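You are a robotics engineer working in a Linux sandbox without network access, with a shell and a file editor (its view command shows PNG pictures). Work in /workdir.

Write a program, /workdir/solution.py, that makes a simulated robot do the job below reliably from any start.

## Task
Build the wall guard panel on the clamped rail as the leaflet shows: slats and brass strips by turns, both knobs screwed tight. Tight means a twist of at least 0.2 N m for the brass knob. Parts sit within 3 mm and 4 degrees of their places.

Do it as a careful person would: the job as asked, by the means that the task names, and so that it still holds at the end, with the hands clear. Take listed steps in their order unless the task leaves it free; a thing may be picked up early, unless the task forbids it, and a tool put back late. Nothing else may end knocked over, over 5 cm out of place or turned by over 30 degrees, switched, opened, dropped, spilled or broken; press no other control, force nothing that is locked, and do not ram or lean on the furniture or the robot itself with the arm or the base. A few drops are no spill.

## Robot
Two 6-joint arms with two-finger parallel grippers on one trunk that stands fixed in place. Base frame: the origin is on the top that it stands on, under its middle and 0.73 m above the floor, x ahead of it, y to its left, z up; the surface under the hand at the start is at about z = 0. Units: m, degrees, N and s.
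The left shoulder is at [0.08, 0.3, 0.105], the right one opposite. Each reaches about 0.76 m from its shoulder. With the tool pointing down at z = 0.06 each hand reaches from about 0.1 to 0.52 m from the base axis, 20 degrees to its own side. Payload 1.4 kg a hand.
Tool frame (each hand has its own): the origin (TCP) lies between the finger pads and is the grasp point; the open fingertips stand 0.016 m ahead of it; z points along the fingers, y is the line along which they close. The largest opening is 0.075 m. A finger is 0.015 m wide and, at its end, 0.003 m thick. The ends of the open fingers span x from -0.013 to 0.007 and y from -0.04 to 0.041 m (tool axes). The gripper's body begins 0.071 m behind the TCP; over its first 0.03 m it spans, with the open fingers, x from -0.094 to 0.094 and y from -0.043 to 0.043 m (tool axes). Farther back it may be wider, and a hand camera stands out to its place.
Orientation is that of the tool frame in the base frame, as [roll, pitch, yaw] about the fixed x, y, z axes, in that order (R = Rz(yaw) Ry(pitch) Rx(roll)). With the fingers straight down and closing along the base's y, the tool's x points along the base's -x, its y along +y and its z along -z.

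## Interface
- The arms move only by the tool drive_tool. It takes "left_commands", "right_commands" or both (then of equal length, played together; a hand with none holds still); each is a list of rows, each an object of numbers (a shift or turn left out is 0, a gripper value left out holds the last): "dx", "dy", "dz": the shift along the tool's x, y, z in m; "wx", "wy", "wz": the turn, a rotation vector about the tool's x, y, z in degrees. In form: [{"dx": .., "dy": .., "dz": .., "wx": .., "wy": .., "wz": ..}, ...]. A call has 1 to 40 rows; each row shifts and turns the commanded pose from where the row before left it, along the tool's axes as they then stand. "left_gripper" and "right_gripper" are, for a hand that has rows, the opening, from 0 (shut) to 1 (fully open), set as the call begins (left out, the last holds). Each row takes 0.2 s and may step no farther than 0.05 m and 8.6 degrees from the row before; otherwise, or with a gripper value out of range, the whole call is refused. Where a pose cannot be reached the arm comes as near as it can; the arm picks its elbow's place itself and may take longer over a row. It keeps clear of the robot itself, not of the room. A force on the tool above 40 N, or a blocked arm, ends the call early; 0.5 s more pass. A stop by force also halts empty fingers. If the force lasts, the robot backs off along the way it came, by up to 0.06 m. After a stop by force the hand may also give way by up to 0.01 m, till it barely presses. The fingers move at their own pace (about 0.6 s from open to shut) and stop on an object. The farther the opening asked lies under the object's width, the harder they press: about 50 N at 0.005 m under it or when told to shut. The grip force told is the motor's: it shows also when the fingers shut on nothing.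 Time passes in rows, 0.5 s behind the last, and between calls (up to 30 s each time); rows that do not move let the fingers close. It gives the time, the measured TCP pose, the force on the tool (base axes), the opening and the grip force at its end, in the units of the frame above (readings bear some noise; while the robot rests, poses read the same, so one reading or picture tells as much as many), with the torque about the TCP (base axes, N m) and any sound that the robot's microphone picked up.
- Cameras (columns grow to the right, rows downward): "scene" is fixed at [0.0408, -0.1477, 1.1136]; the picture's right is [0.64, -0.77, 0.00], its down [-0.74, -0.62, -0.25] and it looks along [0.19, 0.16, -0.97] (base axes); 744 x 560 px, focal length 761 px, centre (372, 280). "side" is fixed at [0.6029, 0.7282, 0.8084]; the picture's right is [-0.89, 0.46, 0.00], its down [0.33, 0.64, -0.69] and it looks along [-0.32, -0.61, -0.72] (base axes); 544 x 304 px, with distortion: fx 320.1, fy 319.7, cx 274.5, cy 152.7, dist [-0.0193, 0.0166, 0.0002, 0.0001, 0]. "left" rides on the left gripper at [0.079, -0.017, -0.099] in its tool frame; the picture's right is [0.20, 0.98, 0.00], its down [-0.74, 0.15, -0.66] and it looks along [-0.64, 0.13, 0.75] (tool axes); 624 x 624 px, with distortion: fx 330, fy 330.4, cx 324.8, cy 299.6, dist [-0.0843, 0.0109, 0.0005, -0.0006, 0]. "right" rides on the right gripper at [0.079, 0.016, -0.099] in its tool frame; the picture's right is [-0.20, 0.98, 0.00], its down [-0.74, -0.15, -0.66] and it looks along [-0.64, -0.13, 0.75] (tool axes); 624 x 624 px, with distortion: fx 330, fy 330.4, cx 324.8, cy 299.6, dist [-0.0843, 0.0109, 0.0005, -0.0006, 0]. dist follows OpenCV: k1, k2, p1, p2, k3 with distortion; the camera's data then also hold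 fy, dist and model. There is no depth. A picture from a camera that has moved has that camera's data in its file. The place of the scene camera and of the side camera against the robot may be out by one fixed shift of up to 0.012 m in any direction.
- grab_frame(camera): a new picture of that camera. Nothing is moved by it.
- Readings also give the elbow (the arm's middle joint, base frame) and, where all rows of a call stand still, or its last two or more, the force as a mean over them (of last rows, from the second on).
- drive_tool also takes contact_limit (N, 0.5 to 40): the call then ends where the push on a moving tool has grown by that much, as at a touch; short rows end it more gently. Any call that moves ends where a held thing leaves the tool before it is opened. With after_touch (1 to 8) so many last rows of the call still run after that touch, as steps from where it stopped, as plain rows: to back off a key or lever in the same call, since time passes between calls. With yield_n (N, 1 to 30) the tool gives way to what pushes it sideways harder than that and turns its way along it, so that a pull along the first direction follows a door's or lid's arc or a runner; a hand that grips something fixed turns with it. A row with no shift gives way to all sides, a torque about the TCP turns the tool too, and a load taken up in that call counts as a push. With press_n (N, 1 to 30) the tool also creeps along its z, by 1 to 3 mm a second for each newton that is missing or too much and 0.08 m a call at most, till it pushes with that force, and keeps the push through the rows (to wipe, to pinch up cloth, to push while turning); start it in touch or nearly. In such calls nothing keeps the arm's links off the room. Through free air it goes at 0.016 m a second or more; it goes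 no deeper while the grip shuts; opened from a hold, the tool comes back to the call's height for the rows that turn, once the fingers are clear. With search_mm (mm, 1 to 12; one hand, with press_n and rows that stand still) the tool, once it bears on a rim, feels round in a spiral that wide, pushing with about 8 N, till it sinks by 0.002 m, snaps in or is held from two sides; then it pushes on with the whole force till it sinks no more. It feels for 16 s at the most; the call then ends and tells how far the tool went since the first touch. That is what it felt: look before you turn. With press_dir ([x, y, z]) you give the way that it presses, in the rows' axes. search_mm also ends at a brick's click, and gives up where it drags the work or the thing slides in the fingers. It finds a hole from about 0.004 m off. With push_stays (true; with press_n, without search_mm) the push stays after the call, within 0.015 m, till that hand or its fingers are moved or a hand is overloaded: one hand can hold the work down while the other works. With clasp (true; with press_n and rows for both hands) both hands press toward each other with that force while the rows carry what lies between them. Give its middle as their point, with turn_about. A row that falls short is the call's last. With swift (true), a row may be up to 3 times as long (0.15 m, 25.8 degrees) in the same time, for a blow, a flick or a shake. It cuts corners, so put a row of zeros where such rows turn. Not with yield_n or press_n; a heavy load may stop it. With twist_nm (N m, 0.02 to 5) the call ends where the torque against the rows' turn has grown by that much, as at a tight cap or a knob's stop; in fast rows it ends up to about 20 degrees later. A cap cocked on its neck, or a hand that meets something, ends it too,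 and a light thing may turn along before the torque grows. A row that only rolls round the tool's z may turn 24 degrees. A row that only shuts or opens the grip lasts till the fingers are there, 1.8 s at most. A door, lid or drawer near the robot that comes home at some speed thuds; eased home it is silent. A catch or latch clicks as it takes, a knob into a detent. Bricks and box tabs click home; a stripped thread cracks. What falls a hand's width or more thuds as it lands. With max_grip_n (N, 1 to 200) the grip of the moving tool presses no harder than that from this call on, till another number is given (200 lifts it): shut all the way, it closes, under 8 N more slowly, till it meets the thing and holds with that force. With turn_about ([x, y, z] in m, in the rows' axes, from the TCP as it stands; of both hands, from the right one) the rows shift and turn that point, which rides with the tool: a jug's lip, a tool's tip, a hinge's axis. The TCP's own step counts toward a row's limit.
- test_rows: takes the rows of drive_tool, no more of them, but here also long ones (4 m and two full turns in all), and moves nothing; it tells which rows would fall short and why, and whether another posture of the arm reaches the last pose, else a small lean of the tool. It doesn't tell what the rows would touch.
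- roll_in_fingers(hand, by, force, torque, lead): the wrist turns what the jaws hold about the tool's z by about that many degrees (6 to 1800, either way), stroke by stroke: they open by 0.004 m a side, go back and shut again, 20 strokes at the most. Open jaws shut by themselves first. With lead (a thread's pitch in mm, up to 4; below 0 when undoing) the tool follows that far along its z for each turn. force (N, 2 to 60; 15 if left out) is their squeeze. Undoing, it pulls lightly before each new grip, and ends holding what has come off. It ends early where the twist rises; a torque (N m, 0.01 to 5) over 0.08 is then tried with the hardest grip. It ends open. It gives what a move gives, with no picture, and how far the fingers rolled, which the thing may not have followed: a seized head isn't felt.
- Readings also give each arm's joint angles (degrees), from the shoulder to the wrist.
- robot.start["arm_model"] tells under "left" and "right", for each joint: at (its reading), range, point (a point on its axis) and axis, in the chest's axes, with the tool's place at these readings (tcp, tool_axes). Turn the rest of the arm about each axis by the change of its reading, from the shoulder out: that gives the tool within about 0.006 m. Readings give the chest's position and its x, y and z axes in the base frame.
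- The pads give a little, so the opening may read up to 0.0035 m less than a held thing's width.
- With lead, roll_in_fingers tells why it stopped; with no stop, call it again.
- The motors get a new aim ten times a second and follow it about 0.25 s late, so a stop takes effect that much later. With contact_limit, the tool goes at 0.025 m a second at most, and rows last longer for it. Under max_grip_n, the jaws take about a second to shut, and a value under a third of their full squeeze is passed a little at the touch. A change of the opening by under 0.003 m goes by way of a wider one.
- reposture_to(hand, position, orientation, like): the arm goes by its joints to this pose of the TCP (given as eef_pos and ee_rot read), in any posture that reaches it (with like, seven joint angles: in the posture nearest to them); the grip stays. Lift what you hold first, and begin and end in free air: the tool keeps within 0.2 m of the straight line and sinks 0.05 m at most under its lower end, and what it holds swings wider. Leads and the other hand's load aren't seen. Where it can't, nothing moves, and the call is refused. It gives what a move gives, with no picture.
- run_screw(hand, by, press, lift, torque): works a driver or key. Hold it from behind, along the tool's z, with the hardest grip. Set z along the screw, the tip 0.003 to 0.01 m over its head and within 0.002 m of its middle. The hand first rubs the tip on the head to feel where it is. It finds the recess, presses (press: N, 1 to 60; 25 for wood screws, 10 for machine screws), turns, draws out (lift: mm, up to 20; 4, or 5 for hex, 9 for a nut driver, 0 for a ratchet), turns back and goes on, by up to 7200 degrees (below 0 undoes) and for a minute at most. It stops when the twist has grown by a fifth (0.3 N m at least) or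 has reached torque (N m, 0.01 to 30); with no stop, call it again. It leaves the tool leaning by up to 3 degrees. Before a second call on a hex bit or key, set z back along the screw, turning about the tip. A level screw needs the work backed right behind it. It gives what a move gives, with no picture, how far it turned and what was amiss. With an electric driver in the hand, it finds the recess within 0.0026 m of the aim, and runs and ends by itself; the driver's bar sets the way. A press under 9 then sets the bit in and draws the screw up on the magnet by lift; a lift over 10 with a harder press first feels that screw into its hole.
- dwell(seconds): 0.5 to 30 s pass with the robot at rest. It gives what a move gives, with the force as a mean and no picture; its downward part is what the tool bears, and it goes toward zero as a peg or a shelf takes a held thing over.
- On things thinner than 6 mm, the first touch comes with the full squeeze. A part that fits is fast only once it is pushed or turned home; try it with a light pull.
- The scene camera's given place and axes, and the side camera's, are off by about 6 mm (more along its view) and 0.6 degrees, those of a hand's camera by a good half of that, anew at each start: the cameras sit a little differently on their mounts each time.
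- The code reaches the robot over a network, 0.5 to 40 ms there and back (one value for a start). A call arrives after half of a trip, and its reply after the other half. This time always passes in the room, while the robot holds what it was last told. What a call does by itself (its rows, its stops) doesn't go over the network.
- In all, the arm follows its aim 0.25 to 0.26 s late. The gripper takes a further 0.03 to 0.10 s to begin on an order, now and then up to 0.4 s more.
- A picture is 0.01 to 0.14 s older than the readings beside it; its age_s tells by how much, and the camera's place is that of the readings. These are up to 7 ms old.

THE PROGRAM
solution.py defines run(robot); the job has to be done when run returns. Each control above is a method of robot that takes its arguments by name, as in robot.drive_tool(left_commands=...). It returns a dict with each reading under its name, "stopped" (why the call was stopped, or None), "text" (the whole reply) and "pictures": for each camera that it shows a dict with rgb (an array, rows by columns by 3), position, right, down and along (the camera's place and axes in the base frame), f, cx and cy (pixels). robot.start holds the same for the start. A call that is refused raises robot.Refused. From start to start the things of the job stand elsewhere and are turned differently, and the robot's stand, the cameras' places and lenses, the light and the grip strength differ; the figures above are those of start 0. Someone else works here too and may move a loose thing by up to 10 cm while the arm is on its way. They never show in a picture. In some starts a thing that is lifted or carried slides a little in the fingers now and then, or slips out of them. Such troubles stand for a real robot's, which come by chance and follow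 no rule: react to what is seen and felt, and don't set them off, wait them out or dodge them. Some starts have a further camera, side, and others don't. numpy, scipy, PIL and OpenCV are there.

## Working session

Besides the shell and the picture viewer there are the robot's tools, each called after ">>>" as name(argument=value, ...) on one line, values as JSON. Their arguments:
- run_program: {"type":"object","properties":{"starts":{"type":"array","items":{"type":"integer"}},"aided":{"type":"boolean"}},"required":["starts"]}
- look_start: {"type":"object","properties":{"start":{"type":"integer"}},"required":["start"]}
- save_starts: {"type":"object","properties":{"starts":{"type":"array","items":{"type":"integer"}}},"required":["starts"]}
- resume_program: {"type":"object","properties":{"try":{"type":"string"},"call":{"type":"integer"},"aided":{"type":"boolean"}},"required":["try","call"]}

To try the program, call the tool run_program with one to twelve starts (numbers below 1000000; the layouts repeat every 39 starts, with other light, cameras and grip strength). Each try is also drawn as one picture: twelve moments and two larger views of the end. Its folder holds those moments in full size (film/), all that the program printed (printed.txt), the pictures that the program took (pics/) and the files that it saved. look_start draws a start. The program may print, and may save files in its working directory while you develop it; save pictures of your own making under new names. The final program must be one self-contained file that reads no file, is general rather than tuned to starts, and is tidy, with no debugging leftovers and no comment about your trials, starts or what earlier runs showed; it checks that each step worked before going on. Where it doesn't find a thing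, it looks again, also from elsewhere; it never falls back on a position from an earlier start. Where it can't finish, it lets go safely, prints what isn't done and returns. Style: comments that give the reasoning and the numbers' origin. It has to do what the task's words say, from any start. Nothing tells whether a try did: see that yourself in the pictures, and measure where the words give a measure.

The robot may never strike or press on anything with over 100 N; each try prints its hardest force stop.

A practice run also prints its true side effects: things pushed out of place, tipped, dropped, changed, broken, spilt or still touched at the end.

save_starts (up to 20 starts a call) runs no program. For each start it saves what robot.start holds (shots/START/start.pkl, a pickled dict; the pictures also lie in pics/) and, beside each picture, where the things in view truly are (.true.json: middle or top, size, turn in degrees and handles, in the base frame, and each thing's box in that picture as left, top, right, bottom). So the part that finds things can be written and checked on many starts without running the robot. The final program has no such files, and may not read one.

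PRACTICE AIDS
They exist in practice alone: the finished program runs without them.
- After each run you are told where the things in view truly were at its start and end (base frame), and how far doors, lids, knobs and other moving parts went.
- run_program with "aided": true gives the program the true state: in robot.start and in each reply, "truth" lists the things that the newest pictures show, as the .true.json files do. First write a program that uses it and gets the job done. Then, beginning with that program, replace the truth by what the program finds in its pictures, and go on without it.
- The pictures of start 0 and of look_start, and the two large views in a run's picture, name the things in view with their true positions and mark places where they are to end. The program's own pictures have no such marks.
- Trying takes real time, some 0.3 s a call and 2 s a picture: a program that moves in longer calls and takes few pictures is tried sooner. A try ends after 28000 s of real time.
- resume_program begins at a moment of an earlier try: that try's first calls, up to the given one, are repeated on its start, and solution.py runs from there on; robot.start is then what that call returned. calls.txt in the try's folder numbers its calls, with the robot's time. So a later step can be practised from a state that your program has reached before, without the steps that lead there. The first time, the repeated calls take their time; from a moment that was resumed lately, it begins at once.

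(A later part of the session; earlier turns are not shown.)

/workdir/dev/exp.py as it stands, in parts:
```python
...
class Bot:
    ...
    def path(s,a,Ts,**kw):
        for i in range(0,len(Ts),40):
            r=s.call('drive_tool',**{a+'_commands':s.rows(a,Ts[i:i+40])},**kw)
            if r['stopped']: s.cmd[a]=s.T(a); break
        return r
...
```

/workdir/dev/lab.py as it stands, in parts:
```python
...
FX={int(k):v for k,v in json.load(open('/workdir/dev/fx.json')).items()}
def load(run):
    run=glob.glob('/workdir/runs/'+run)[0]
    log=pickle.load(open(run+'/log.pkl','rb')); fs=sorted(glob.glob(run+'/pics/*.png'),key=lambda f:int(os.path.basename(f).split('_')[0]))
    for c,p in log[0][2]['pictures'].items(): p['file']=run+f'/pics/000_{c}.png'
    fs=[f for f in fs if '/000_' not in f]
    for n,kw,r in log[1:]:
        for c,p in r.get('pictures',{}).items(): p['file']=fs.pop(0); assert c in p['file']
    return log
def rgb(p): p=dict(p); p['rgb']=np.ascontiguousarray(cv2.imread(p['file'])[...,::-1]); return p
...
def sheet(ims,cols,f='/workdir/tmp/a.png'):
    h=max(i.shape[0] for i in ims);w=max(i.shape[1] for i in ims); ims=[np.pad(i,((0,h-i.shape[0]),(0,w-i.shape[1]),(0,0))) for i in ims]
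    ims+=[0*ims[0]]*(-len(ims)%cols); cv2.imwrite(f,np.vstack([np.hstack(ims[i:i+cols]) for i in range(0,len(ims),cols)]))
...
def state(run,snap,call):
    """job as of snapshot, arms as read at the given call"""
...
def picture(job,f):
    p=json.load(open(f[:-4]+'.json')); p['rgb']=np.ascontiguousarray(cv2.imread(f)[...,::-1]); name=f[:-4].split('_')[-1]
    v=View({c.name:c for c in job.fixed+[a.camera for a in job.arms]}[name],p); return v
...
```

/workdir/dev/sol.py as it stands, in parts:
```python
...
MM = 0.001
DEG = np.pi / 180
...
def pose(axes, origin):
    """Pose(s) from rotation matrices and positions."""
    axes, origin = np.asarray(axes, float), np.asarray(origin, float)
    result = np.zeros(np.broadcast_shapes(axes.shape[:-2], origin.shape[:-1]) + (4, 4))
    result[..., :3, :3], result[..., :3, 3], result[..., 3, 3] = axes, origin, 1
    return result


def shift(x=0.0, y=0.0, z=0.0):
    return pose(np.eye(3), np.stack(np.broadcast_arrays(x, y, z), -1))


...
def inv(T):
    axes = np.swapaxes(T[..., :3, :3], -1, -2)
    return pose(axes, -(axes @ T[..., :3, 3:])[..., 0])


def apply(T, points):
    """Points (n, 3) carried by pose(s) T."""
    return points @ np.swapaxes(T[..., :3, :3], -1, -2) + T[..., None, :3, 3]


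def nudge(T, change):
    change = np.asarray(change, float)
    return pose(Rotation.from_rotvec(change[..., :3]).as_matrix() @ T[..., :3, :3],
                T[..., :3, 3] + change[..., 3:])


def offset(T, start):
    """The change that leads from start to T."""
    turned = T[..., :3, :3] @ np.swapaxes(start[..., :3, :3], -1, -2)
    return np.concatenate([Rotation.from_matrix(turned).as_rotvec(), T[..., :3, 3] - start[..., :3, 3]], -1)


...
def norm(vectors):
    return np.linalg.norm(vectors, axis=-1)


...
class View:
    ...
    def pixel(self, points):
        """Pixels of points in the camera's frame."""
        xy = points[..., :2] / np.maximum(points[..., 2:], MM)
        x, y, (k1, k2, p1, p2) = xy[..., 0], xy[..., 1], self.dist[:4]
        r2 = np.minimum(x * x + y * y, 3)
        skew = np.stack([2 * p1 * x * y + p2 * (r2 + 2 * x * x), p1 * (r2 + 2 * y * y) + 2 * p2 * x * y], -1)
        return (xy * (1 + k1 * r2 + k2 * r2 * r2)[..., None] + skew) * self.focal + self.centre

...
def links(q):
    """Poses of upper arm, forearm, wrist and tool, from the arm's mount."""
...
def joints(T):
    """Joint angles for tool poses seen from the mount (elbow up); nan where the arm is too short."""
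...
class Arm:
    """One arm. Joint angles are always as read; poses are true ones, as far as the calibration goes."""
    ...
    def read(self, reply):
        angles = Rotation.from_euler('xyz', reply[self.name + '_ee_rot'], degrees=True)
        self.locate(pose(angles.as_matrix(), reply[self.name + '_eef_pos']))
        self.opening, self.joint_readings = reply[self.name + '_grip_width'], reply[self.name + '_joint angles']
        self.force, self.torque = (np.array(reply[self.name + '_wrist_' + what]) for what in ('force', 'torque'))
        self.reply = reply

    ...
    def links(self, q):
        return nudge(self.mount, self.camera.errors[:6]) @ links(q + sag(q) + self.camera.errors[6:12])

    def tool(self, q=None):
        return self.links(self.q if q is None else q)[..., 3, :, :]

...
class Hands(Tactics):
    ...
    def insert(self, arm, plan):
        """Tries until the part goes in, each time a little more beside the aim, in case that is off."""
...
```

```bash
cd /workdir; cat > tmp/calls.py <<'EOF'
import sys; sys.path.insert(0,'/workdir/dev')
from lab import *
run,a,b=sys.argv[1],int(sys.argv[2]),int(sys.argv[3]); d=glob.glob('/workdir/runs/'+run)[0]
log=pickle.load(open(d+'/log.pkl','rb')); np.set_printoptions(precision=1,suppress=True,linewidth=200)
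aim={}
def rd(r,n): return pose(Rotation.from_euler('xyz',r[n+'_ee_rot'],degrees=True).as_matrix(),r[n+'_eef_pos'])
M={'left':shift(.06,.3,.105),'right':shift(.06,-.3,.105)}
for n in M: aim[n]=rd(log[0][2],n)
for i,(f,kw,r) in enumerate(log[:b+1]):
    n=next((n for n in M if n+'_commands' in kw or kw.get('hand')==n),None)
    if n:
        for row in kw.get(n+'_commands',[]):
            g=lambda k:row.get(k,0); aim[n]=aim[n]@pose(Rotation.from_rotvec([g('wx'),g('wy'),g('wz')],degrees=True).as_matrix(),[g('dx'),g('dy'),g('dz')])
        want=joints(inv(M[n])@aim[n])/DEG
        if r['stopped'] or f=='reposture_to': aim[n]=rd(r,n)
    if i>=a:
        if n: print(i,f'{r["time"]:.0f}s',f[:5],n[0],len(kw.get(n+'_commands',[])),'q',joints(inv(M[n])@rd(r,n))/DEG,'lag',want-joints(inv(M[n])@rd(r,n))/DEG,'p',(np.array(r[n+'_eef_pos'])/MM).round(),'F',np.array(r[n+'_wrist_force']),f"w{r[n+'_grip_width']/MM:.1f}",r['stopped'] or '',[l for l in r['text'].split('\n') if 'reach' in l or 'heard' in l or 'sound' in l] or '')
        else: print(i,f,kw)
EOF
python tmp/calls.py 019_start7 30 52 | grep -v grab; python tmp/calls.py 019_start7 102 122 | grep -v grab;  python tmp/calls.py 019_start7 200 207 | grep -v grab; python tmp/calls.py 019_start7 418 425; python - <<'EOF'
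import pickle,glob,numpy as np
np.set_printoptions(precision=1,suppress=True,linewidth=200)
for f in sorted(glob.glob('runs/019_*/snap5?.pkl')):
    S=pickle.load(open(f,'rb')); print(f,[S['cams'][n][0][6:12]*57.3 for n in('left','right')])
EOF
```

```text
31 68s drive r 17 q [ 14.3 -45.  108.7  79.9 -23.5  78.4] lag [-0.  -0.2  0.4 -0.  -0.3  0.3] p [ 173. -162.  280.] F [-0.2  1.2  0.1] w74.9  
33 72s drive r 17 q [-10.5 -29.6  82.7  78.1  -1.2 104.6] lag [ 0.1 -0.3  0.2 -0.2  0.1  0.5] p [ 301. -298.  381.] F [ 0.   0.3 -1.1] w74.9  
35 74s drive r 11 q [ -7.9 -18.3  71.3  79.1   8.   95. ] lag [-0.   0.2 -0.2  0.1  0.  -0.1] p [ 341. -318.  390.] F [-0.6  0.4 -1.2] w74.9  
37 79s drive r 19 q [  3.9  28.7  58.4  74.  -51.2  89.1] lag [ 0.1  0.3 -0.5  3.8 -0.2 -0.2] p [ 483. -114.  272.] F [-1.3  1.3 -1.3] w74.9  
39 83s drive r 19 q [ 47.9  10.2  65.   79.6 -11.2  94.1] lag [ 0.2 -0.4  0.   3.6  0.3  0.1] p [265.  39. 280.] F [ 0.5  0.1 -0.3] w74.9  
40 84s repos r 0 q [ 47.8  10.3  64.8  79.1 -11.   93.9] lag [ 0.3 -0.5  0.2  4.   0.1  0.2] p [267.  40. 281.] F [-1.8 -0.5 -0.4] w74.9  
42 88s drive r 16 q [43.  -9.7 88.6 70.4 39.  90.1] lag [-0.2 -0.5  0.7 -1.5  0.4 -0.5] p [ 344. -132.  273.] F [0.6 1.2 1.2] w74.9  
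44 95s drive r 35 q [   6.1  -14.1  109.8   14.5  -55.8 -110.4] lag [-0.1 -0.   0.6 -2.1 -0.3  0.5] p [ 446. -144.  341.] F [0.8 0.8 0.1] w74.9  
46 100s drive r 19 q [ 46.9  -4.9  84.3  80.6  21.8 -92.7] lag [ 0.   0.  -0.1 -0.6  0.5 -0.2] p [ 341. -150.  274.] F [-0.4 -0.1 -0.5] w74.9  
48 103s drive r 14 q [  40.9  -11.3  104.2   81.9   55.8 -105.4] lag [-0.2  0.2  0.1 -0.9  0.6 -2. ] p [ 347. -265.  281.] F [ 0.4  1.8 -0.4] w74.9  
50 107s drive r 18 q [ 23.9 -33.1 115.   73.7  52.2 -64. ] lag [ 0.   0.   0.6 -1.1 -0.2  0.4] p [ 262. -380.  280.] F [0.5 0.8 0.5] w74.9  
52 112s drive r 21 q [  0.2 -44.9 100.   80.    0.1  -0.6] lag [ 0.2 -0.7  0.8 -1.  -0.1  1. ] p [ 199. -300.  280.] F [-0.4 -0.4 -0.7] w74.9  
102 253s drive r 11 q [30.  45.6 53.  71.2  9.8 48.3] lag [-0.1  0.4 -1.9  0.4 -0.1 -0.1] p [469. -60.  68.] F [2.4 1.3 1. ] w51.9  
103 255s drive r 9 q [29.8 45.  57.7 65.9 10.  47.7] lag [-0.3  0.6 -1.9  0.3 -0.1 -0.1] p [473. -60.  52.] F [ 0.  -0.4  0.1] w51.9  
104 257s drive r 5 q [29.7 44.8 57.5 65.8  9.9 47.7] lag [-0.2  0.9 -1.8  0.1 -0.2 -0.1] p [475. -59.  54.] F [-1.5 -0.7  0.7] w51.9  
105 259s drive r 6 q [29.8 45.  57.8 65.4 10.  47.6] lag [-0.3  1.1 -1.9  0.2 -0.2 -0. ] p [475. -59.  52.] F [0.1 0.1 0.9] w51.9  
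106 260s drive r 4 q [29.7 45.  57.8 65.3  9.9 47.7] lag [-0.3  1.2 -2.1  0.2 -0.2 -0. ] p [475. -59.  52.] F [-1.3  0.3  0.1] w51.9  
107 261s drive r 4 q [29.6 45.4 57.6 64.9  9.8 47.6] lag [-0.2  1.  -2.1  0.6 -0.1  0.1] p [478. -58.  50.] F [0.2 0.4 0.5] w51.9  
108 263s drive r 5 q [29.8 45.3 58.  65.   9.9 47.7] lag [-0.3  0.8 -2.4  0.8 -0.1  0.1] p [475. -58.  49.] F [-1.2 -0.6 -0.5] w51.9  
109 264s drive r 2 q [29.8 45.4 57.3 65.4  9.8 47.7] lag [-0.3  0.6 -1.7  0.4 -0.   0.1] p [476. -58.  51.] F [-0.7  0.1 -0.2] w35.5  
110 267s drive r 12 q [29.9 46.9 44.4 71.9  9.8 47.7] lag [-0.3  1.5 -3.4  6.3 -0.1  0.1] p [493. -47.  98.] F [-1.7 -1.8 -1. ] w35.5  
111 268s repos r 0 q [29.8 47.2 44.5 71.6  9.9 47.7] lag [-0.3  1.2 -3.5  6.6 -0.2  0.1] p [494. -47.  96.] F [-2.8 -1.7 -1.4] w35.5  
112 274s drive r 19 q [48.7 -4.4 97.5 25.3  3.3 -2.9] lag [ 0.2 -0.5 -0.4 -2.3  0.  -0.5] p [357.  21. 262.] F [-0.8  0.1 -1.2] w35.5 stopped in row 19 (right hand): the arm was blocked; the commanded pose is now the measured one 
113 274s drive r 2 q [48.7 -4.4 97.5 25.3  3.3 -2.9] lag [ 0. -0.  0. -0.  0.  0.] p [357.  21. 262.] F [-0.2 -0.6  0. ] w35.5  
114 277s drive r 9 q [48.8 -3.8 93.9 28.3  3.2 -3.2] lag [ 0.   0.2 -0.7  0.6 -0.1  0.1] p [357.  22. 276.] F [ 0.  -0.7 -1.4] w35.5  
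115 281s drive r 19 q [30.  49.  37.9 69.   9.6 47.7] lag [-0.3 -0.5  0.8 12.   0.4  0.1] p [519. -29. 117.] F [-3.8 -2.4 -3.7] w35.5  
116 282s repos r 0 q [30.  49.9 37.1 68.3  9.9 47.7] lag [-0.3 -1.3  1.6 12.7  0.1  0.2] p [524. -28. 114.] F [-1.8 -1.6 -1.9] w35.5  
117 285s drive r 13 q [29.8 47.2 45.1 72.3  9.8 47.8] lag [-0.1  0.5 -1.6  4.2  0.5  0. ] p [489. -49.  92.] F [ 0.8  0.6 -0.9] w35.5  
118 286s repos r 0 q [30.1 47.5 45.1 71.6 10.  47.8] lag [-0.3  0.3 -1.7  4.9  0.3  0. ] p [491. -47.  90.] F [-3.3 -3.  -2.1] w35.5  
119 288s drive r 11 q [29.9 45.5 56.3 66.5  9.8 47.9] lag [ 0.   0.1 -0.2 -0.7  0.2 -0.1] p [475. -57.  54.] F [ 0.1 -0.5 -0.7] w35.5  
120 290s drive r 6 q [29.8 45.6 56.9 65.8  9.8 47.8] lag [ 0.  -0.1  0.3 -1.1  0.2 -0.3] p [476. -57.  51.] F [0.7 1.7 0.4] w35.5  
121 291s drive r 2 q [29.9 45.5 57.4 65.5  9.9 47.8] lag [-0.   0.  -0.2 -0.8  0.1 -0.3] p [475. -58.  50.] F [2.2 1.  0.6] w45.6  
122 294s drive r 12 q [30.6 46.8 42.7 71.7  9.8 48.4] lag [ 0.3  0.8 -0.5  6.4  0.2  0.3] p [495. -38. 107.] F [-1.1 -1.9 -1.1] w45.6  
200 478s drive r 2 q [ 55.7  17.4 136.9  66.3  40.5 -24.7] lag [-0.4  0.5 -0.3 -0.2  1.  -0.2] p [ 221. -281.   45.] F [-0.2  0.3 -0.8] w45.6  
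201 481s drive r 12 q [ 62.9  19.3 126.5  78.1  35.3 -19.4] lag [-0.2  0.4 -0.6 -0.1  0.   0.2] p [ 213. -238.   69.] F [0.2 0.4 0.1] w45.6  
204 486s drive r 11 q [ 57.   13.1 119.8  73.2  35.2 -19.6] lag [-0.5  0.  -0.4 -0.7  0.  -0.1] p [ 246. -213.   77.] F [-0.7 -1.5 -0.5] w45.6  
205 493s drive r 31 q [  2.8 -35.5  83.1  35.7 -27.9 -93.1] lag [-0.8 -0.9  1.3 -1.3 -0.9 -0. ] p [ 305. -249.  560.] F [ 0.  -1.5  1.1] w45.6 stopped in row 31 (right hand): the arm was blocked; the commanded pose is now the measured one 
206 498s drive l 22 q [  2.3 -44.9 100.   79.7   1.3   1.3] lag [-2.8  0.2 -0.8  0.9 -2.3 -2.1] p [200. 303. 281.] F [-0.1  0.5 -1. ] w74.9  
207 504s drive r 24 q [ -0.7 -45.3 100.1  80.2  -0.2  -0.4] lag [0.6 0.1 0.1 0.2 0.5 0.7] p [ 197. -301.  280.] F [0.  0.2 0.5] w45.6  
418 962s drive r 20 q [ -8.1  -1.1  85.4  71.5 -64.8  87. ] lag [-0.1 -0.3  0.6 -2.1 -0.9  1.9] p [ 374. -174.  356.] F [-0.1 -0.7 -0.2] w45.6  
419 grab_frame {'camera': 'right'}
420 968s drive r 24 q [ -1.  -45.1 100.3  79.7  -0.8  -0.2] lag [ 1.7 -0.8  0.9 -0.8  1.1  1.4] p [ 199. -300.  279.] F [-0.8 -0.2 -1.1] w45.6  
421 986s drive l 18 q [-72.4 -53.4 112.5  77.9  -8.5 -17.7] lag [ 0.4 -0.2  0.3 -0.2  0.3  0.2] p [108. 188. 235.] F [ 0.1 -0.9  0.3] w28.1  
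422 grab_frame {'camera': 'left'}
423 990s drive l 16 q [142.2 -44.3 120.2 149.2  -1.7 129.3] lag [ 3.4 -0.3  0.1 -0.2 -2.3  2.2] p [108. 213. 223.] F [-1.1 -0.2 -0.2] w28.1  
424 991s repos l 0 q [140.2 -44.3 120.1 149.2  -0.3 127.9] lag [ 5.5 -0.3  0.1 -0.2 -3.7  3.7] p [108. 214. 223.] F [-0.5 -0.4 -0.7] w28.1  
425 grab_frame {'camera': 'left'}
runs/019_start17/snap52.pkl [array([-0.1,  0.6, -0.3, -0.5, -1.4, -0.2]), array([ 0.1,  0.4, -0.2, -2.3,  1.2,  0.6])]
runs/019_start24/snap52.pkl [array([-0.3,  0.3, -0.4,  0.9, -1.9, -2.9]), array([ 0.2, -0.2,  0. ,  2.2,  1.5, -1.1])]
runs/019_start36/snap52.pkl [array([ 0.2, -0.3, -0. ,  1.6,  1.9, -2.2]), array([ 0.2,  0.5, -0.6, -1.8,  2.3,  0. ])]
runs/019_start38/snap52.pkl [array([ 0.1,  0.4, -0.3,  1.2,  3.2,  2.8]), array([-0.1,  0.1, -0.6,  5.8,  0.4, -0.9])]
runs/019_start7/snap53.pkl [array([-0. ,  0.2, -0.3,  1.9, -0.4,  2.7]), array([-0. , -0.2, -0.4,  9.9, -2.2, -1.5])]
```

```bash
cd /workdir; cat > tmp/g4.py <<'EOF'
import sys; sys.path.insert(0,'/workdir/dev')
from lab import *
np.set_printoptions(precision=1,suppress=True,linewidth=200)
job,log=state('019_start7',53,53); a=job.arms[1]
print(a.camera.errors/np.r_[[DEG]*3,[MM]*3,[DEG]*9,[MM]*3]); print(job.arms[0].camera.errors/np.r_[[DEG]*3,[MM]*3,[DEG]*9,[MM]*3]); print(job.jig.T[:3,3]/MM)
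G=shift(.425,-.015)@inv(job.jig.T)
for i in (0,31,33,35,37,39,40,42,44,46,48,50,103,110,111,112,115,116,118,122,205):
    r=log[i][2]; a.read(r); print(i,a.q/DEG,np.array(r['right_joint angles']),'true',joints(inv(a.mount)@G@a.tool())/DEG, np.array(r['right_elbow'])/MM)
print(log[112][2]['text'])
EOF
python tmp/g4.py
```

```text
[ 0.3  0.5 -0.  22.3 -3.  -7.7 -0.  -0.2 -0.4  9.9 -2.2 -1.5  0.   0.   0.  -0.2 -2.   0.7]
[-0.1 -0.7 -0.  -7.1  0.3 -1.5 -0.   0.2 -0.3  1.9 -0.4  2.7  0.1 -0.2  0.1 -2.4  0.7  3.3]
[410.9 -13.    0. ]
0 [ 0.5 24.  73.5 77.2 -0.4  0.5] [ 0.5 24.   0.  73.5 77.2 89.7  0.5] true [-0.5 34.4 60.5 90.4 -2.8 -1.9] [ 187.1 -299.   346.1]
31 [ 14.3 -45.  108.7  79.9 -23.5  78.4] [ 14.3 -45.1   0.  108.7  79.9  66.5  78.3] true [  4.4 -38.7 109.1  87.6 -30.   66.9] [-102.2 -340.8  290.9]
33 [-10.5 -29.6  82.7  78.1  -1.2 104.6] [-10.5 -29.7   0.   82.7  78.   88.8 104.5] true [-10.4 -24.6  83.7  82.5  -3.4 103.3] [ -49.  -280.2  333.9]
35 [ -7.9 -18.3  71.3  79.1   8.   95. ] [ -7.8 -18.3   0.   71.3  79.   98.   95. ] true [ -8.4 -12.8  70.8  84.6   5.2  93.2] [  -2.2 -291.1  356. ]
37 [  3.9  28.7  58.4  74.  -51.2  89.1] [ 3.9 28.8  0.  58.3 74.1 38.8 89. ] true [  2.7  42.3  39.   92.  -53.7  85.8] [ 206.9 -290.   336. ]
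39 [ 47.9  10.2  65.   79.6 -11.2  94.1] [47.9 10.2  0.  65.1 79.5 78.8 94.1] true [ 42.   15.8  60.1  90.6 -15.3  87. ] [ 104.9 -249.9  365. ]
40 [ 47.8  10.3  64.8  79.1 -11.   93.9] [47.7 10.4  0.  64.8 79.1 78.9 93.9] true [ 42.   15.9  59.8  90.1 -15.1  86.8] [ 104.9 -249.9  365. ]
42 [43.  -9.7 88.6 70.4 39.  90.1] [ 43.   -9.7   0.   88.7  70.3 128.9  90. ] true [35.9 -6.1 88.1 73.2 33.4 80.9] [  42.1 -317.1  364.9]
44 [   6.1  -14.1  109.8   14.5  -55.8 -110.4] [   6.1  -14.2    0.   109.8   14.5   34.2 -110.3] true [   4.1   -5.7  104.6   23.1  -59.7 -113.3] [  15.9 -304.9  361. ]
46 [ 46.9  -4.9  84.3  80.6  21.8 -92.7] [ 46.9  -4.9   0.   84.2  80.6 111.8 -92.7] true [  39.7   -1.    82.8   86.1   17.5 -101.5] [  57.8 -302.1  368. ]
48 [  40.9  -11.3  104.2   81.9   55.8 -105.4] [  40.9  -11.3    0.   104.1   81.9  145.7 -105.4] true [  33.6   -8.3  103.6   79.9   52.8 -119.1] [  36.  -321.   364.1]
50 [ 23.9 -33.1 115.   73.7  52.2 -64. ] [ 23.9 -33.    0.  115.   73.6 142.2 -64. ] true [ 16.3 -28.6 115.6  70.9  47.  -76.1] [ -52.9 -349.9  326.1]
103 [29.8 45.  57.7 65.9 10.  47.7] [ 29.8  45.    0.   57.8  65.8 100.   47.7] true [27.  56.6 39.4 82.7  7.1 43.5] [ 239.  -196.9  292.1]
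110 [29.9 46.9 44.4 71.9  9.8 47.7] [29.9 46.9  0.  44.4 71.9 99.8 47.6] true [27.1  nan  nan  nan  6.7 43.5] [ 244.  -194.   285.1]
111 [29.8 47.2 44.5 71.6  9.9 47.7] [29.9 47.2  0.  44.6 71.5 99.9 47.7] true [27.1  nan  nan  nan  6.8 43.5] [ 244.8 -193.9  285.1]
112 [48.7 -4.4 97.5 25.3  3.3 -2.9] [48.7 -4.5  0.  97.5 25.3 93.3 -2.9] true [42.8  0.4 94.7 33.7 -3.9 -7.6] [  60.1 -299.9  367.8]
115 [30.  49.  37.9 69.   9.6 47.7] [30.  49.1  0.  37.8 69.1 99.6 47.7] true [27.3  nan  nan  nan  6.2 43.7] [ 249.8 -190.3  278.1]
116 [30.  49.9 37.1 68.3  9.9 47.7] [30.  49.9  0.  37.1 68.4 99.9 47.7] true [27.3  nan  nan  nan  6.5 43.7] [ 252. -189.  275.]
118 [30.1 47.5 45.1 71.6 10.  47.8] [ 30.   47.5   0.   45.1  71.6 100.   47.8] true [27.3  nan  nan  nan  6.9 43.6] [ 246.  -192.9  283. ]
122 [30.6 46.8 42.7 71.7  9.8 48.4] [30.6 46.9  0.  42.7 71.7 99.8 48.4] true [27.7  nan  nan  nan  6.6 44.2] [ 243.  -191.9  284.9]
205 [  2.8 -35.5  83.1  35.7 -27.9 -93.1] [  2.9 -35.4   0.   83.   35.7  62.2 -93.1] true [ -1.7 -31.9  85.7  39.4 -34.7 -94.5] [ -73.1 -307.   320.1]
time: 273.6
left_eef_pos: [0.1783, -0.0133, 0.2215]
left_ee_rot: [-151.6, 12.1, -137.7]
left_wrist_force: [-0.8, -0.6, 0.4]
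left_wrist_torque: [0.0, 0.02, -0.03]
left_grip_width: 0.0749
left_grasp_force: 0.0
left_joint angles: [73.2, -6.8, 0.0, 93.2, 71.4, 111.8, 108.1]
left_elbow: [0.0571, 0.311, 0.3669]
right_eef_pos: [0.3574, 0.0212, 0.2621]
right_ee_rot: [-171.5, 61.3, -125.3]
right_wrist_force: [-0.8, 0.1, -1.2]
right_wrist_torque: [0.02, 0.0, 0.0]
right_grip_width: 0.0355
right_grasp_force: 51.0
right_joint angles: [48.7, -4.5, 0.0, 97.5, 25.3, 93.3, -2.9]
right_elbow: [0.0601, -0.2999, 0.3678]
right joints allow a turn about the tool's z of: [120.0, -110.0]
chest position: [-0.0001, -0.0, 0.1049]
chest axes: [[1.0, 0.0, 0.0], [0.0, 1.0, 0.0], [0.0, 0.0, 1.0]]
stops so far: 1
stopped in row 19 (right hand): the arm was blocked; the commanded pose is now the measured one
```

```bash
cd /workdir; ls runs/019_start7/pics | grep png | grep -v "left\|right" | tr '\n' ' '; ls runs/019_start7/film; cat > tmp/g5.py <<'EOF'
import sys; sys.path.insert(0,'/workdir/dev')
from lab import *
job,log=state('019_start7',53,0); a=job.arms[1]
G=shift(.425,-.015)@inv(job.jig.T); ims=[]
for name in [c.name for c in job.fixed]:
    v=picture(job,f'/workdir/runs/019_start7/pics/000_{name}.png'); k=1.5 if name=='scene' else 2
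    im=cv2.resize((255*(v.rgb[...,::-1]/255.)**0.65).astype('u1'),None,fx=k,fy=k,interpolation=cv2.INTER_CUBIC)
    for a in job.arms:
        F1=a.links(a.q); F2=inv(G)@a.mount@links(joints(inv(a.mount)@G@a.tool()))
        for F,col in ((F1,(0,255,255)),(F2,(255,0,255))):
            P=np.array([F[0,:3,3],F[1,:3,3],apply(F[1],np.array([[-.06,0,.06]]))[0],F[2,:3,3],apply(F[2],np.array([[0,0,.074]]))[0],F[3,:3,3]])
            p=((v.pixel(apply(inv(v.T),P))+.5)*k).astype('i4'); cv2.polylines(im,[p],False,col,1,cv2.LINE_AA)
            for c in p: cv2.circle(im,tuple(int(x) for x in c),4,col,1,cv2.LINE_AA)
    ims.append(im)
sheet(ims,1)
EOF
python tmp/g5.py
```

```text
000_scene.png 000_side.png 004_scene.png 005_side.png 086_scene.png 097_scene.png 153_scene.png 154_side.png 230_scene.png 242_scene.png 243_side.png 316_scene.png 320_scene.png 326_scene.png 357_scene.png 365_scene.png 377_scene.png 393_scene.png 394_side.png 00_0s.png
01_44s.png
02_95s.png
03_178s.png
04_229s.png
05_309s.png
06_386s.png
07_504s.png
08_669s.png
09_753s.png
10_851s.png
11_992s.png
```

View /workdir/tmp/a.png

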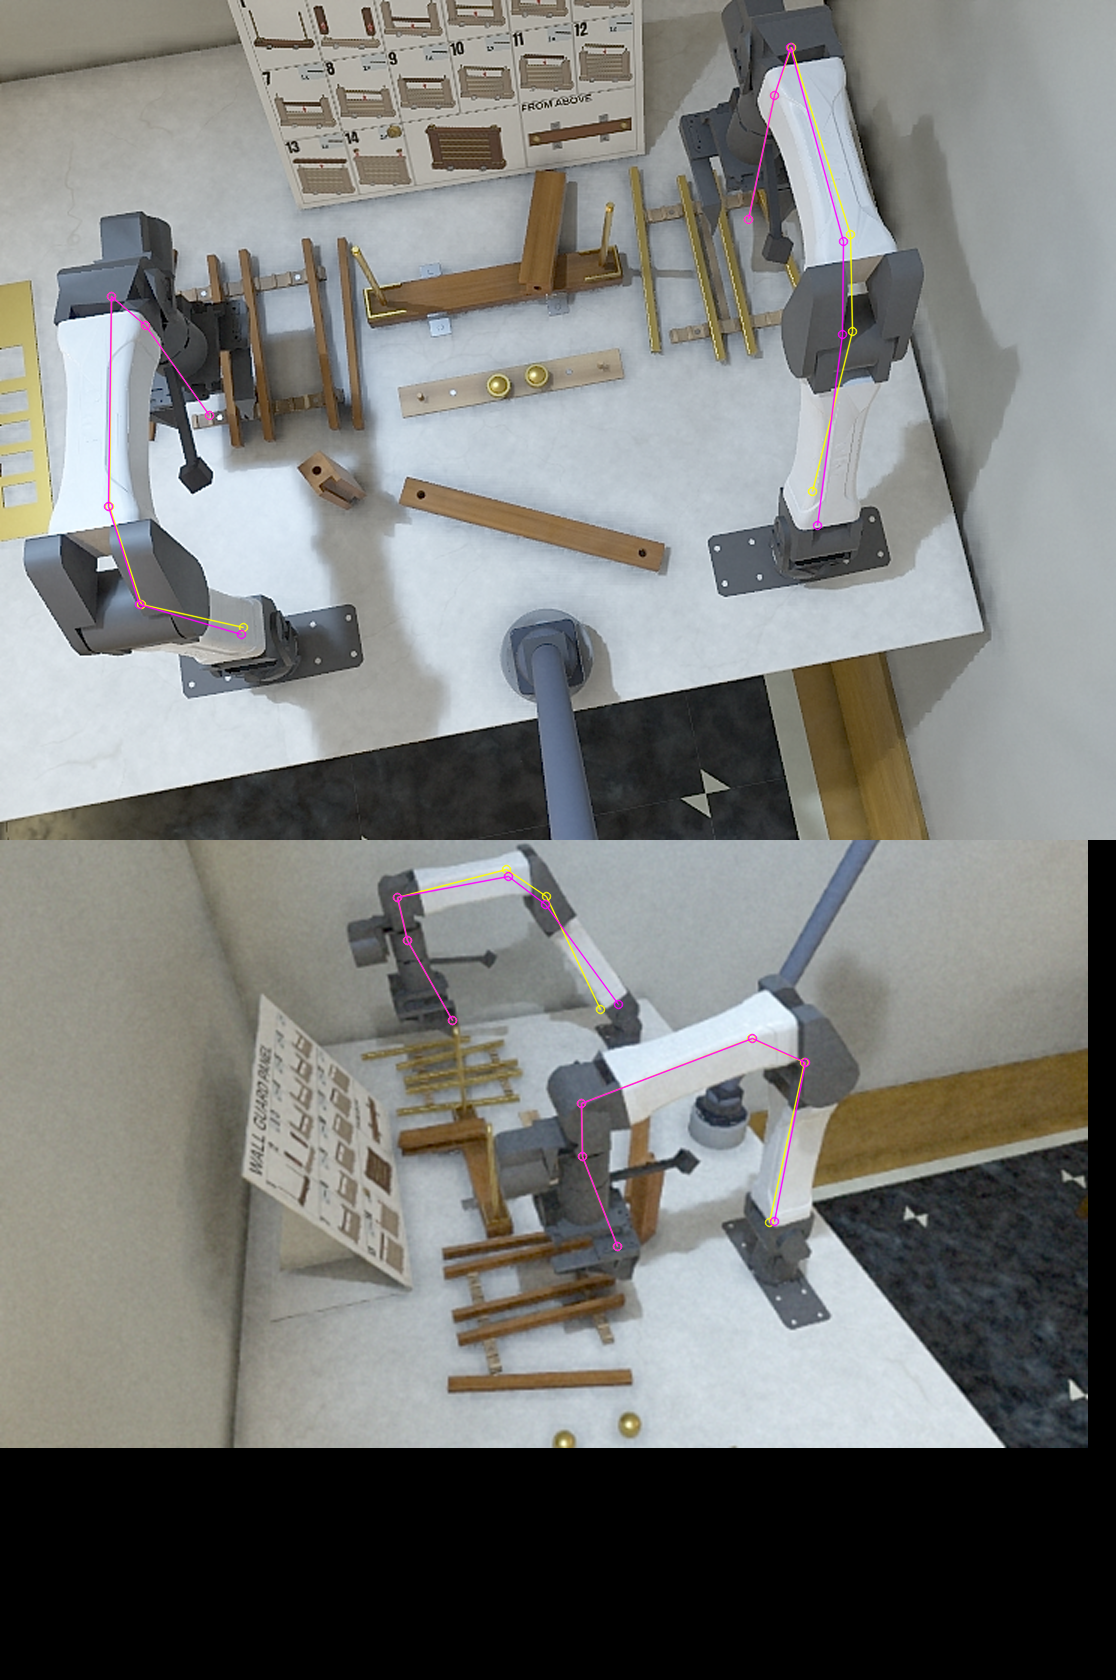

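```bash
cd /workdir; cat > tmp/g6.py <<'EOF'
import sys; sys.path.insert(0,'/workdir/dev')
from lab import *
np.set_printoptions(precision=1,suppress=True,linewidth=220)
D=[]
for s in (3,4,7,17,19,20,21,24,25,33,36,38):
    Ts,J,err=pickle.load(open(f'tmp/cal{s}.pkl','rb')); st=pickle.load(open(f'shots/{s}/start.pkl','rb'))
    class R: start=st
    G=shift(*FX[s])@inv(J)
    for n in('left','right'):
        a=Arm(R,n); a.camera.errors=e=err[n]
        m=offset(G@nudge(a.mount,e[:6]),a.mount); d=offset(G@a.tool(),a.reading)
        dj=offset(a.mount@links(a.q+e[6:12])[3],a.reading)
        print(s,n[0],'mount',m[:3]/DEG,m[3:]/MM,'joints',e[6:12]/DEG,'tcp err',d[:3]/DEG,d[3:]/MM,'seat',e[15:]/MM,'gauge',offset(J,shift(*FX[s]))[2:5]/[DEG,MM,MM])
        D.append(np.r_[m[3:],dj[3:],d[3:]]/MM)
D=np.array(D); print(np.corrcoef(D[:,:6].T)[:3,3:].round(2)); print(D.std(0),D.mean(0))
EOF
python tmp/g6.py
```

```text
3 l mount [-0.  -1.   0.2] [10.8  2.2 -3.5] joints [ 0.1  0.4 -0.4  3.1  1.2 -0.3] tcp err [-1.1  2.8  0.6] [-1.1 -0.   1.4] seat [0.4 3.2 4.4] gauge [ 0.  -7.6  0.6]
3 r mount [ 0.  -0.7  0.4] [ 6.2  0.3 -2.6] joints [ 0.2 -0.2 -0.   1.4  1.8  1.6] tcp err [-1.9  1.1 -1. ] [-0.1 -0.5  1. ] seat [2.7 1.  0.5] gauge [ 0.  -7.6  0.6]
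4 l mount [ 0.2 -1.  -0. ] [3.6 5.7 0.2] joints [-0.   0.5 -0.1  0.9  0.5 -6.3] tcp err [-0.   0.9  6.3] [ 0.  -0.7  1.6] seat [-1.8 -2.9  3.5] gauge [-0.   3.  -0.1]
4 r mount [ 0.1 -1.5  0.3] [-7.7 -2.4  2.1] joints [ 0.2  0.9  0.5 -2.5  1.2  3.1] tcp err [-1.2 -2.  -2.6] [ 0.2 -0.7 -0.9] seat [-3.6 -2.2  0.3] gauge [-0.   3.  -0.1]
7 l mount [ 0.1 -0.6  0.1] [ 7.6 -2.  -1.7] joints [-0.2 -0.  -0.2  1.9 -0.3  2.6] tcp err [ 0.3  1.6 -2.7] [0.  0.7 1.7] seat [-2.2  0.7  2.8] gauge [ -0.4 -14.3  -0.9]
7 r mount [0.9 0.8 0.3] [34.6 -2.6 -5. ] joints [-0.1 -0.4  0.5  9.3 -1.4 -1.7] tcp err [ 2.2 10.9  2.1] [-6.6  0.6 -4.8] seat [ 1.4 -3.3 -0.1] gauge [ -0.4 -14.3  -0.9]
17 l mount [ 0.1 -1.1 -0.3] [-3.2 -0.8  0.7] joints [-0.1  0.6 -0.2 -0.6 -1.4 -0.1] tcp err [ 1.4 -0.7 -0.3] [-0.3  0.8  1. ] seat [ 5.9  2.2 -4.7] gauge [0.1 6.1 0.5]
17 r mount [-0.  -1.   0.2] [-10.5   0.2   0.9] joints [ 0.1  0.4 -0.2 -2.3  1.1  0.6] tcp err [-1.1 -2.5 -0.2] [-0.7 -0.5  0.3] seat [-4.6  0.1  1.8] gauge [0.1 6.1 0.5]
19 l mount [-0.2 -1.2 -0.3] [-3.7 -2.3 -1.1] joints [-0.2  0.5 -0.3 -0.8 -1.7  2.4] tcp err [ 1.5 -1.1 -2.9] [0.1 1.7 0.7] seat [-1.6 -0.9 -2.7] gauge [-0.1 -5.3  2.5]
19 r mount [-0.1 -0.9 -0.1] [15.7  0.6 -3.7] joints [-0.1  0.3  0.1  3.2 -0.8 -0.8] tcp err [0.7 3.2 0.5] [1.5 0.6 0.3] seat [ 1.5 -2.1 -5.5] gauge [-0.1 -5.3  2.5]
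20 l mount [ 0.1 -0.1  0. ] [ 2.4  1.5 -0.3] joints [ 0.1 -0.6  0.1  0.4  0.4 -0.4] tcp err [-0.2  0.3  0.6] [0.1 0.9 0.7] seat [-2.5  3.9  4.8] gauge [ 0.1  2.9 -0.9]
20 r mount [-0.2 -0.9 -0.2] [-6.2 -3.3  0. ] joints [-0.1  0.3 -0.  -1.4 -1.7 -0.3] tcp err [ 1.5 -1.4 -0. ] [-0.9 -0.6 -0.1] seat [-1.8  3.  -0.8] gauge [ 0.1  2.9 -0.9]
21 l mount [-0.2 -0.5 -0.5] [-14.5  -0.9   3. ] joints [-0.3  0.1 -0.2 -3.4 -2.5 -0.5] tcp err [ 2.3 -3.5 -0.3] [0.1 1.2 0.9] seat [ 3.5  0.1 -2.8] gauge [ 0.1  7.4 -0.1]
21 r mount [ 0.  -0.4 -0.4] [-1.8 -4.7  0.1] joints [-0.2 -0.2  0.2 -0.6 -2.1  3.1] tcp err [ 2.  -0.4 -3.8] [-0.4  0.3  0. ] seat [ 0.4 -0.6 -0.7] gauge [ 0.1  7.4 -0.1]
24 l mount [-0.1 -1.  -0.3] [ 2.9  0.1 -2.1] joints [-0.3  0.3 -0.3  0.9 -1.8 -2.9] tcp err [1.9 0.5 2.3] [-0.1  0.1  0.7] seat [-1.2  1.1  4.2] gauge [-0.2 -7.3 -1.1]
24 r mount [-0.  -0.6  0.5] [10.1  1.1 -2.9] joints [ 0.2 -0.  -0.   2.3  1.3 -1.1] tcp err [-1.3  2.2  1.8] [ 0.2 -0.3  0.5] seat [-2.5 -0.2  4.7] gauge [-0.2 -7.3 -1.1]
25 l mount [ 0.2 -0.7 -0. ] [ 6.   1.9 -0.3] joints [-0.   0.   0.2  1.2  0.4 -2.4] tcp err [-0.1  1.3  2.4] [-0.3 -1.2  1.2] seat [-2.3 -3.1 -0.9] gauge [ 0.  -8.6 -0.1]
25 r mount [-0.1 -0.3  0.4] [ 5.3  3.3 -0.1] joints [ 0.3 -0.2  0.2  0.8  2.2 -2.4] tcp err [-2.2  1.1  3.2] [ 0.8 -0.8  0.3] seat [ 2.8  4.2 -0. ] gauge [ 0.  -8.6 -0.1]
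33 l mount [ 0.3 -0.6  0.3] [ 1.4  2.7 -1.9] joints [-0.  -0.3 -0.3  0.5  0.7 -2.2] tcp err [-0.4  0.   2.4] [-0.3  0.1  1.6] seat [-5.   1.3  6.6] gauge [-0.3 -6.6 -1.4]
33 r mount [ 0.2 -1.1  0.4] [14.4  0.8 -4.1] joints [ 0.   0.5 -0.1  3.3  1.5  0.3] tcp err [-1.4  3.2  0.2] [ 0.6 -0.7  0.5] seat [-1.  -0.7  5.8] gauge [-0.3 -6.6 -1.4]
36 l mount [ 0.2 -0.4  0.3] [7.3 4.  0.1] joints [ 0.1 -0.2  0.2  1.4  1.8 -2.2] tcp err [-1.5  1.7  2.7] [ 0.1 -0.7  1.2] seat [-6.7 -3.5  4.4] gauge [-0.   1.3 -2.5]
36 r mount [ 0.5 -1.   0.4] [-10.9   1.1  -1.2] joints [ 0.2  0.7 -0.5 -2.   2.3  0.1] tcp err [-1.9 -2.3  0.6] [-1.  -1.7 -1.6] seat [-3.9  4.6  6.9] gauge [-0.   1.3 -2.5]
38 l mount [ 0.3 -1.   0.5] [ 4.2  3.1 -1.2] joints [ 0.1  0.3 -0.1  1.1  3.1  2.8] tcp err [-2.9  0.8 -2.1] [-0.3 -0.4  1.7] seat [ 0.5 -0.6 -0.7] gauge [-0.3 -9.7 -5.2]
38 r mount [ 0.3 -0.8  0. ] [20.1  2.2 -5.1] joints [-0.2  0.5 -0.5  5.6  0.4 -1. ] tcp err [-0.1  5.6  0.9] [-2.  -1.   0.9] seat [ 1.5 -1.4 -3.8] gauge [-0.3 -9.7 -5.2]
[[-1.  -0.2  0.8]
 [-0.1 -0.9  0.2]
 [ 0.8  0.2 -0.7]]
[10.7  2.5  2.1 11.5  4.1  3.3  1.5  0.8  1.3] [ 3.9  0.5 -1.2 -3.8 -1.1  0.3 -0.4 -0.1  0.4]
```

```bash
cd /workdir; cat > tmp/g7.py <<'EOF'
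import sys; sys.path.insert(0,'/workdir/dev')
from lab import *
np.set_printoptions(precision=1,suppress=True,linewidth=200)
job,log=state('019_start7',53,53); a=job.arms[1]
G=shift(.425,-.015)@inv(job.jig.T); o=[]
for i,(f,kw,r) in enumerate(log):
    if 'right_commands' in kw:
        a.read(r); d=offset(G@a.tool(),a.reading); p=joints(inv(a.mount)@G@a.tool())
        o.append((norm(d[3:])/MM,i,norm(d[:3])/DEG,(p-a.q)/DEG,len(kw['right_commands']),r['stopped']))
for x in sorted(o,key=lambda x:-x[0])[:14]: print(*x)
EOF
python tmp/g7.py; grep -h "" runs/019_start7/calls.txt | sed -n '110,114p;204,207p' | cut -c1-300
```

```text
59.066925488966895 205 9.507393621754424 [-4.6  3.6  2.6  3.7 -6.8 -1.4] 31 stopped in row 31 (right hand): the arm was blocked; the commanded pose is now the measured one
57.15855991299581 252 10.044453270698076 [-0.8  8.7 -7.2  9.2 -2.9 -1.5] 15 None
50.001955082412316 398 9.57699518363946 [-1.9  7.4 -3.7  7.7 -3.9 -2.3] 13 None
49.3869560996823 168 11.630570856433547 [-6.5  4.2 -0.5  4.3 -8.  -5.5] 14 None
49.05867125321227 64 10.85933365962861 [ -8.8   1.2   0.7   5.6  -5.5 -10.1] 18 None
49.03296203923855 114 10.72833047060294 [-5.9  4.7 -2.7  8.5 -7.2 -4.7] 9 None
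48.94419242314829 191 11.34994433156787 [-12.8   1.2   3.    2.3 -13.7  -8.5] 23 None
48.927348907222004 113 10.73118790705082 [-5.9  4.8 -2.8  8.4 -7.2 -4.7] 2 None
48.926815645123725 112 10.731194383378 [-5.9  4.8 -2.8  8.4 -7.2 -4.7] 19 stopped in row 19 (right hand): the arm was blocked; the commanded pose is now the measured one
48.87558289664219 66 11.566523692139127 [-6.5  4.7 -1.1  4.8 -8.2 -5. ] 11 None
48.7220221261021 75 11.582370885349908 [-6.6  4.6 -1.1  4.7 -8.2 -5.1] 3 None
48.711483087624806 97 11.429601271843941 [-10.4   2.9   1.3   2.1 -11.1  -8.2] 14 None
48.701415781791525 70 11.589168036632985 [-6.5  4.7 -1.1  4.7 -8.2 -5. ] 7 None
48.65334759911785 73 11.58911111003933 [-6.6  4.6 -1.   4.7 -8.2 -5.1] 3 None
110 267.3 s drive_tool
111 268.0 s reposture_to
112 273.6 s drive_tool
113 274.5 s drive_tool
114 276.8 s drive_tool
204 486.1 s drive_tool
205 493.4 s drive_tool
206 498.3 s drive_tool
207 503.6 s drive_tool
```

```bash
cd /workdir; python tmp/calls.py 019_start38 82 106 | grep -v grab; cat > tmp/g8.py <<'EOF'
import sys; sys.path.insert(0,'/workdir/dev')
from lab import *
np.set_printoptions(precision=1,suppress=True,linewidth=200)
job,log=state('019_start38',76,76); a=job.arms[1]
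G=shift(.425,-.015)@inv(job.jig.T)
for i in (82,88,90,91,92,93,97,100):
    a.read(log[i][2]); print(i,joints(inv(a.mount)@G@a.tool())/DEG)
EOF
python tmp/g8.py; ls runs/019_start38/*.jpg
```

```text
82 222s drive r 15 q [ 51.3 -35.  148.9  13.3  41.9  33. ] lag [ 0.3 -0.  -0.  -0.   0.3  0.5] p [ 298. -152.  118.] F [ 1.5 -0.2 -0.3] w52.1  
84 225s drive r 10 q [ 46.7 -30.2 150.4   4.   38.3  28.6] lag [-0.1  0.2  0.   0.2 -0.3  0.3] p [ 320. -150.  107.] F [ 0.1  0.1 -0.1] w52.1  
85 228s drive r 9 q [ 42.7 -25.4 151.2  -2.7  34.9  25.9] lag [ 0.2 -0.2 -0.   0.2  0.2  0.3] p [ 338. -152.   95.] F [-0.8  0.2  0.2] w52.1  
86 229s drive r 6 q [ 42.8 -25.4 151.   -2.4  35.6  26.3] lag [ 0.3 -0.7  0.   0.   0.1  0. ] p [ 338. -153.   96.] F [ 0.2  0.9 -0.9] w52.1  
87 231s drive r 5 q [ 43.1 -26.  151.1  -3.   35.5  26. ] lag [ 0.2 -0.4  0.   0.5 -0.   0.1] p [ 338. -151.  100.] F [0.2 1.1 1. ] w52.1  
88 232s drive r 5 q [ 43.  -26.  151.1  -2.3  35.5  26.2] lag [ 0.1 -0.2  0.   0.2 -0.2 -0. ] p [ 337. -152.   98.] F [ 0.5  0.2 -0.2] w52.1  
89 233s drive r 2 q [ 43.1 -26.1 151.2  -2.5  35.3  26.1] lag [ 0.1 -0.1 -0.1  0.4  0.1  0.1] p [ 337. -151.   98.] F [ 0.4 -0.3  0.9] w35.3  
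90 236s drive r 11 q [ 43.1 -29.4 142.8  10.3  34.8  25.8] lag [ 0.1 -0.5 -0.8 -0.   0.3  0.3] p [ 334. -152.  137.] F [ 0.1  0.2 -1.4] w35.3  
91 241s drive r 22 q [ 53.3 -31.   80.1  51.4  14.9  32.1] lag [-0.9 -0.2 -0.4 -1.2 -1.1  0.3] p [ 232. -104.  457.] F [ 0.1  0.1 -2.2] w35.3  
92 245s drive r 16 q [ 39.1 -12.   87.4  45.6  32.4  23.4] lag [-0.   0.2 -0.7 -0.5  0.3  0.1] p [ 385. -132.  333.] F [-0.5 -0.3 -1.7] w35.3  
93 247s drive r 10 q [ 36.4 -11.7  91.5  40.9  28.9  21. ] lag [-0.4  1.3  0.5 -3.7  0.9  0.2] p [ 398. -134.  315.] F [-4.3  1.2  1.7] w35.3  
97 250s drive r 9 q [ 35.9 -10.2  90.8  41.1  28.8  21. ] lag [-0.6  1.  -0.5 -5.   2.   0.2] p [ 404. -132.  309.] F [-5.3 -0.1 -1.3] w35.3  
98 251s repos r 0 q [ 36.2 -10.   90.7  42.3  28.5  21.3] lag [-0.9  0.9 -0.4 -6.2  2.3 -0.1] p [ 401. -131.  306.] F [ 0.3  0.2 -1.2] w35.3  
99 253s drive r 9 q [35.9 -9.5 90.3 42.1 28.9 21.1] lag [ 0.  -0.   0.  -2.8  1.1  0.1] p [ 405. -133.  306.] F [-2.6  1.   1.5] w35.3  
100 256s drive r 9 q [36.1 -9.9 91.  41.3 29.4 21. ] lag [-0.3  0.  -0.4 -4.   1.3  0.1] p [ 404. -133.  306.] F [-2.4 -1.1  0.5] w35.3  
101 256s repos r 0 q [36.4 -9.9 91.4 41.9 29.  21. ] lag [-0.5 -0.  -0.8 -4.6  1.6  0.1] p [ 402. -132.  301.] F [-0.7  0.  -2.9] w35.3  
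102 259s drive r 9 q [36.  -9.7 91.  41.7 29.4 20.9] lag [-0.1 -0.1 -0.2 -3.   0.6  0. ] p [ 404. -134.  304.] F [-2.8  0.5 -0.6] w35.3  
103 261s drive r 9 q [35.9 -9.9 91.2 41.4 29.3 20.8] lag [-0.2 -0.1 -0.6 -4.4  1.   0.2] p [ 405. -134.  304.] F [-3.7 -0.1 -0.9] w35.3  
104 262s repos r 0 q [36.2 -9.9 91.4 42.  29.2 21. ] lag [-0.5 -0.1 -0.9 -5.   1.2  0.1] p [ 402. -133.  301.] F [-0.5 -2.1 -2.5] w35.3  
105 264s drive r 9 q [35.9 -9.6 90.9 41.9 29.4 20.9] lag [ 0.1 -0.3 -0.3 -3.2  0.7  0.2] p [ 405. -135.  303.] F [-2.2  0.6 -1.3] w35.3  
106 265s drive r 2 q [35.9 -9.6 90.9 41.9 29.5 20.9] lag [ 0.1 -0.3 -0.2 -3.2  0.7  0.2] p [ 405. -135.  304.] F [-2.5 -0.2 -1.7] w35.3  
82 [ 47.  -30.5 148.4  12.6  39.3  28.2]
88 [ 39.8 -20.6 149.3  -1.5  33.5  22.7]
90 [ 39.9 -24.8 141.5  11.4  32.9  22.3]
91 [ 46.6 -30.2  81.5  54.1   9.   29.1]
92 [36.8 -9.1 86.2 48.8 31.  20.8]
93 [34.3 -8.5 89.9 44.3 27.8 18.6]
97 [34.  -6.9 89.1 44.7 27.7 18.6]
100 [34.2 -6.6 89.3 44.9 28.3 18.6]
runs/019_start38/n0059_take.jpg
runs/019_start38/n0059_wide.jpg
runs/019_start38/n0070_load.jpg
runs/019_start38/n0076_seat.jpg
runs/019_start38/n0083_take.jpg
runs/019_start38/n0096_load.jpg
```

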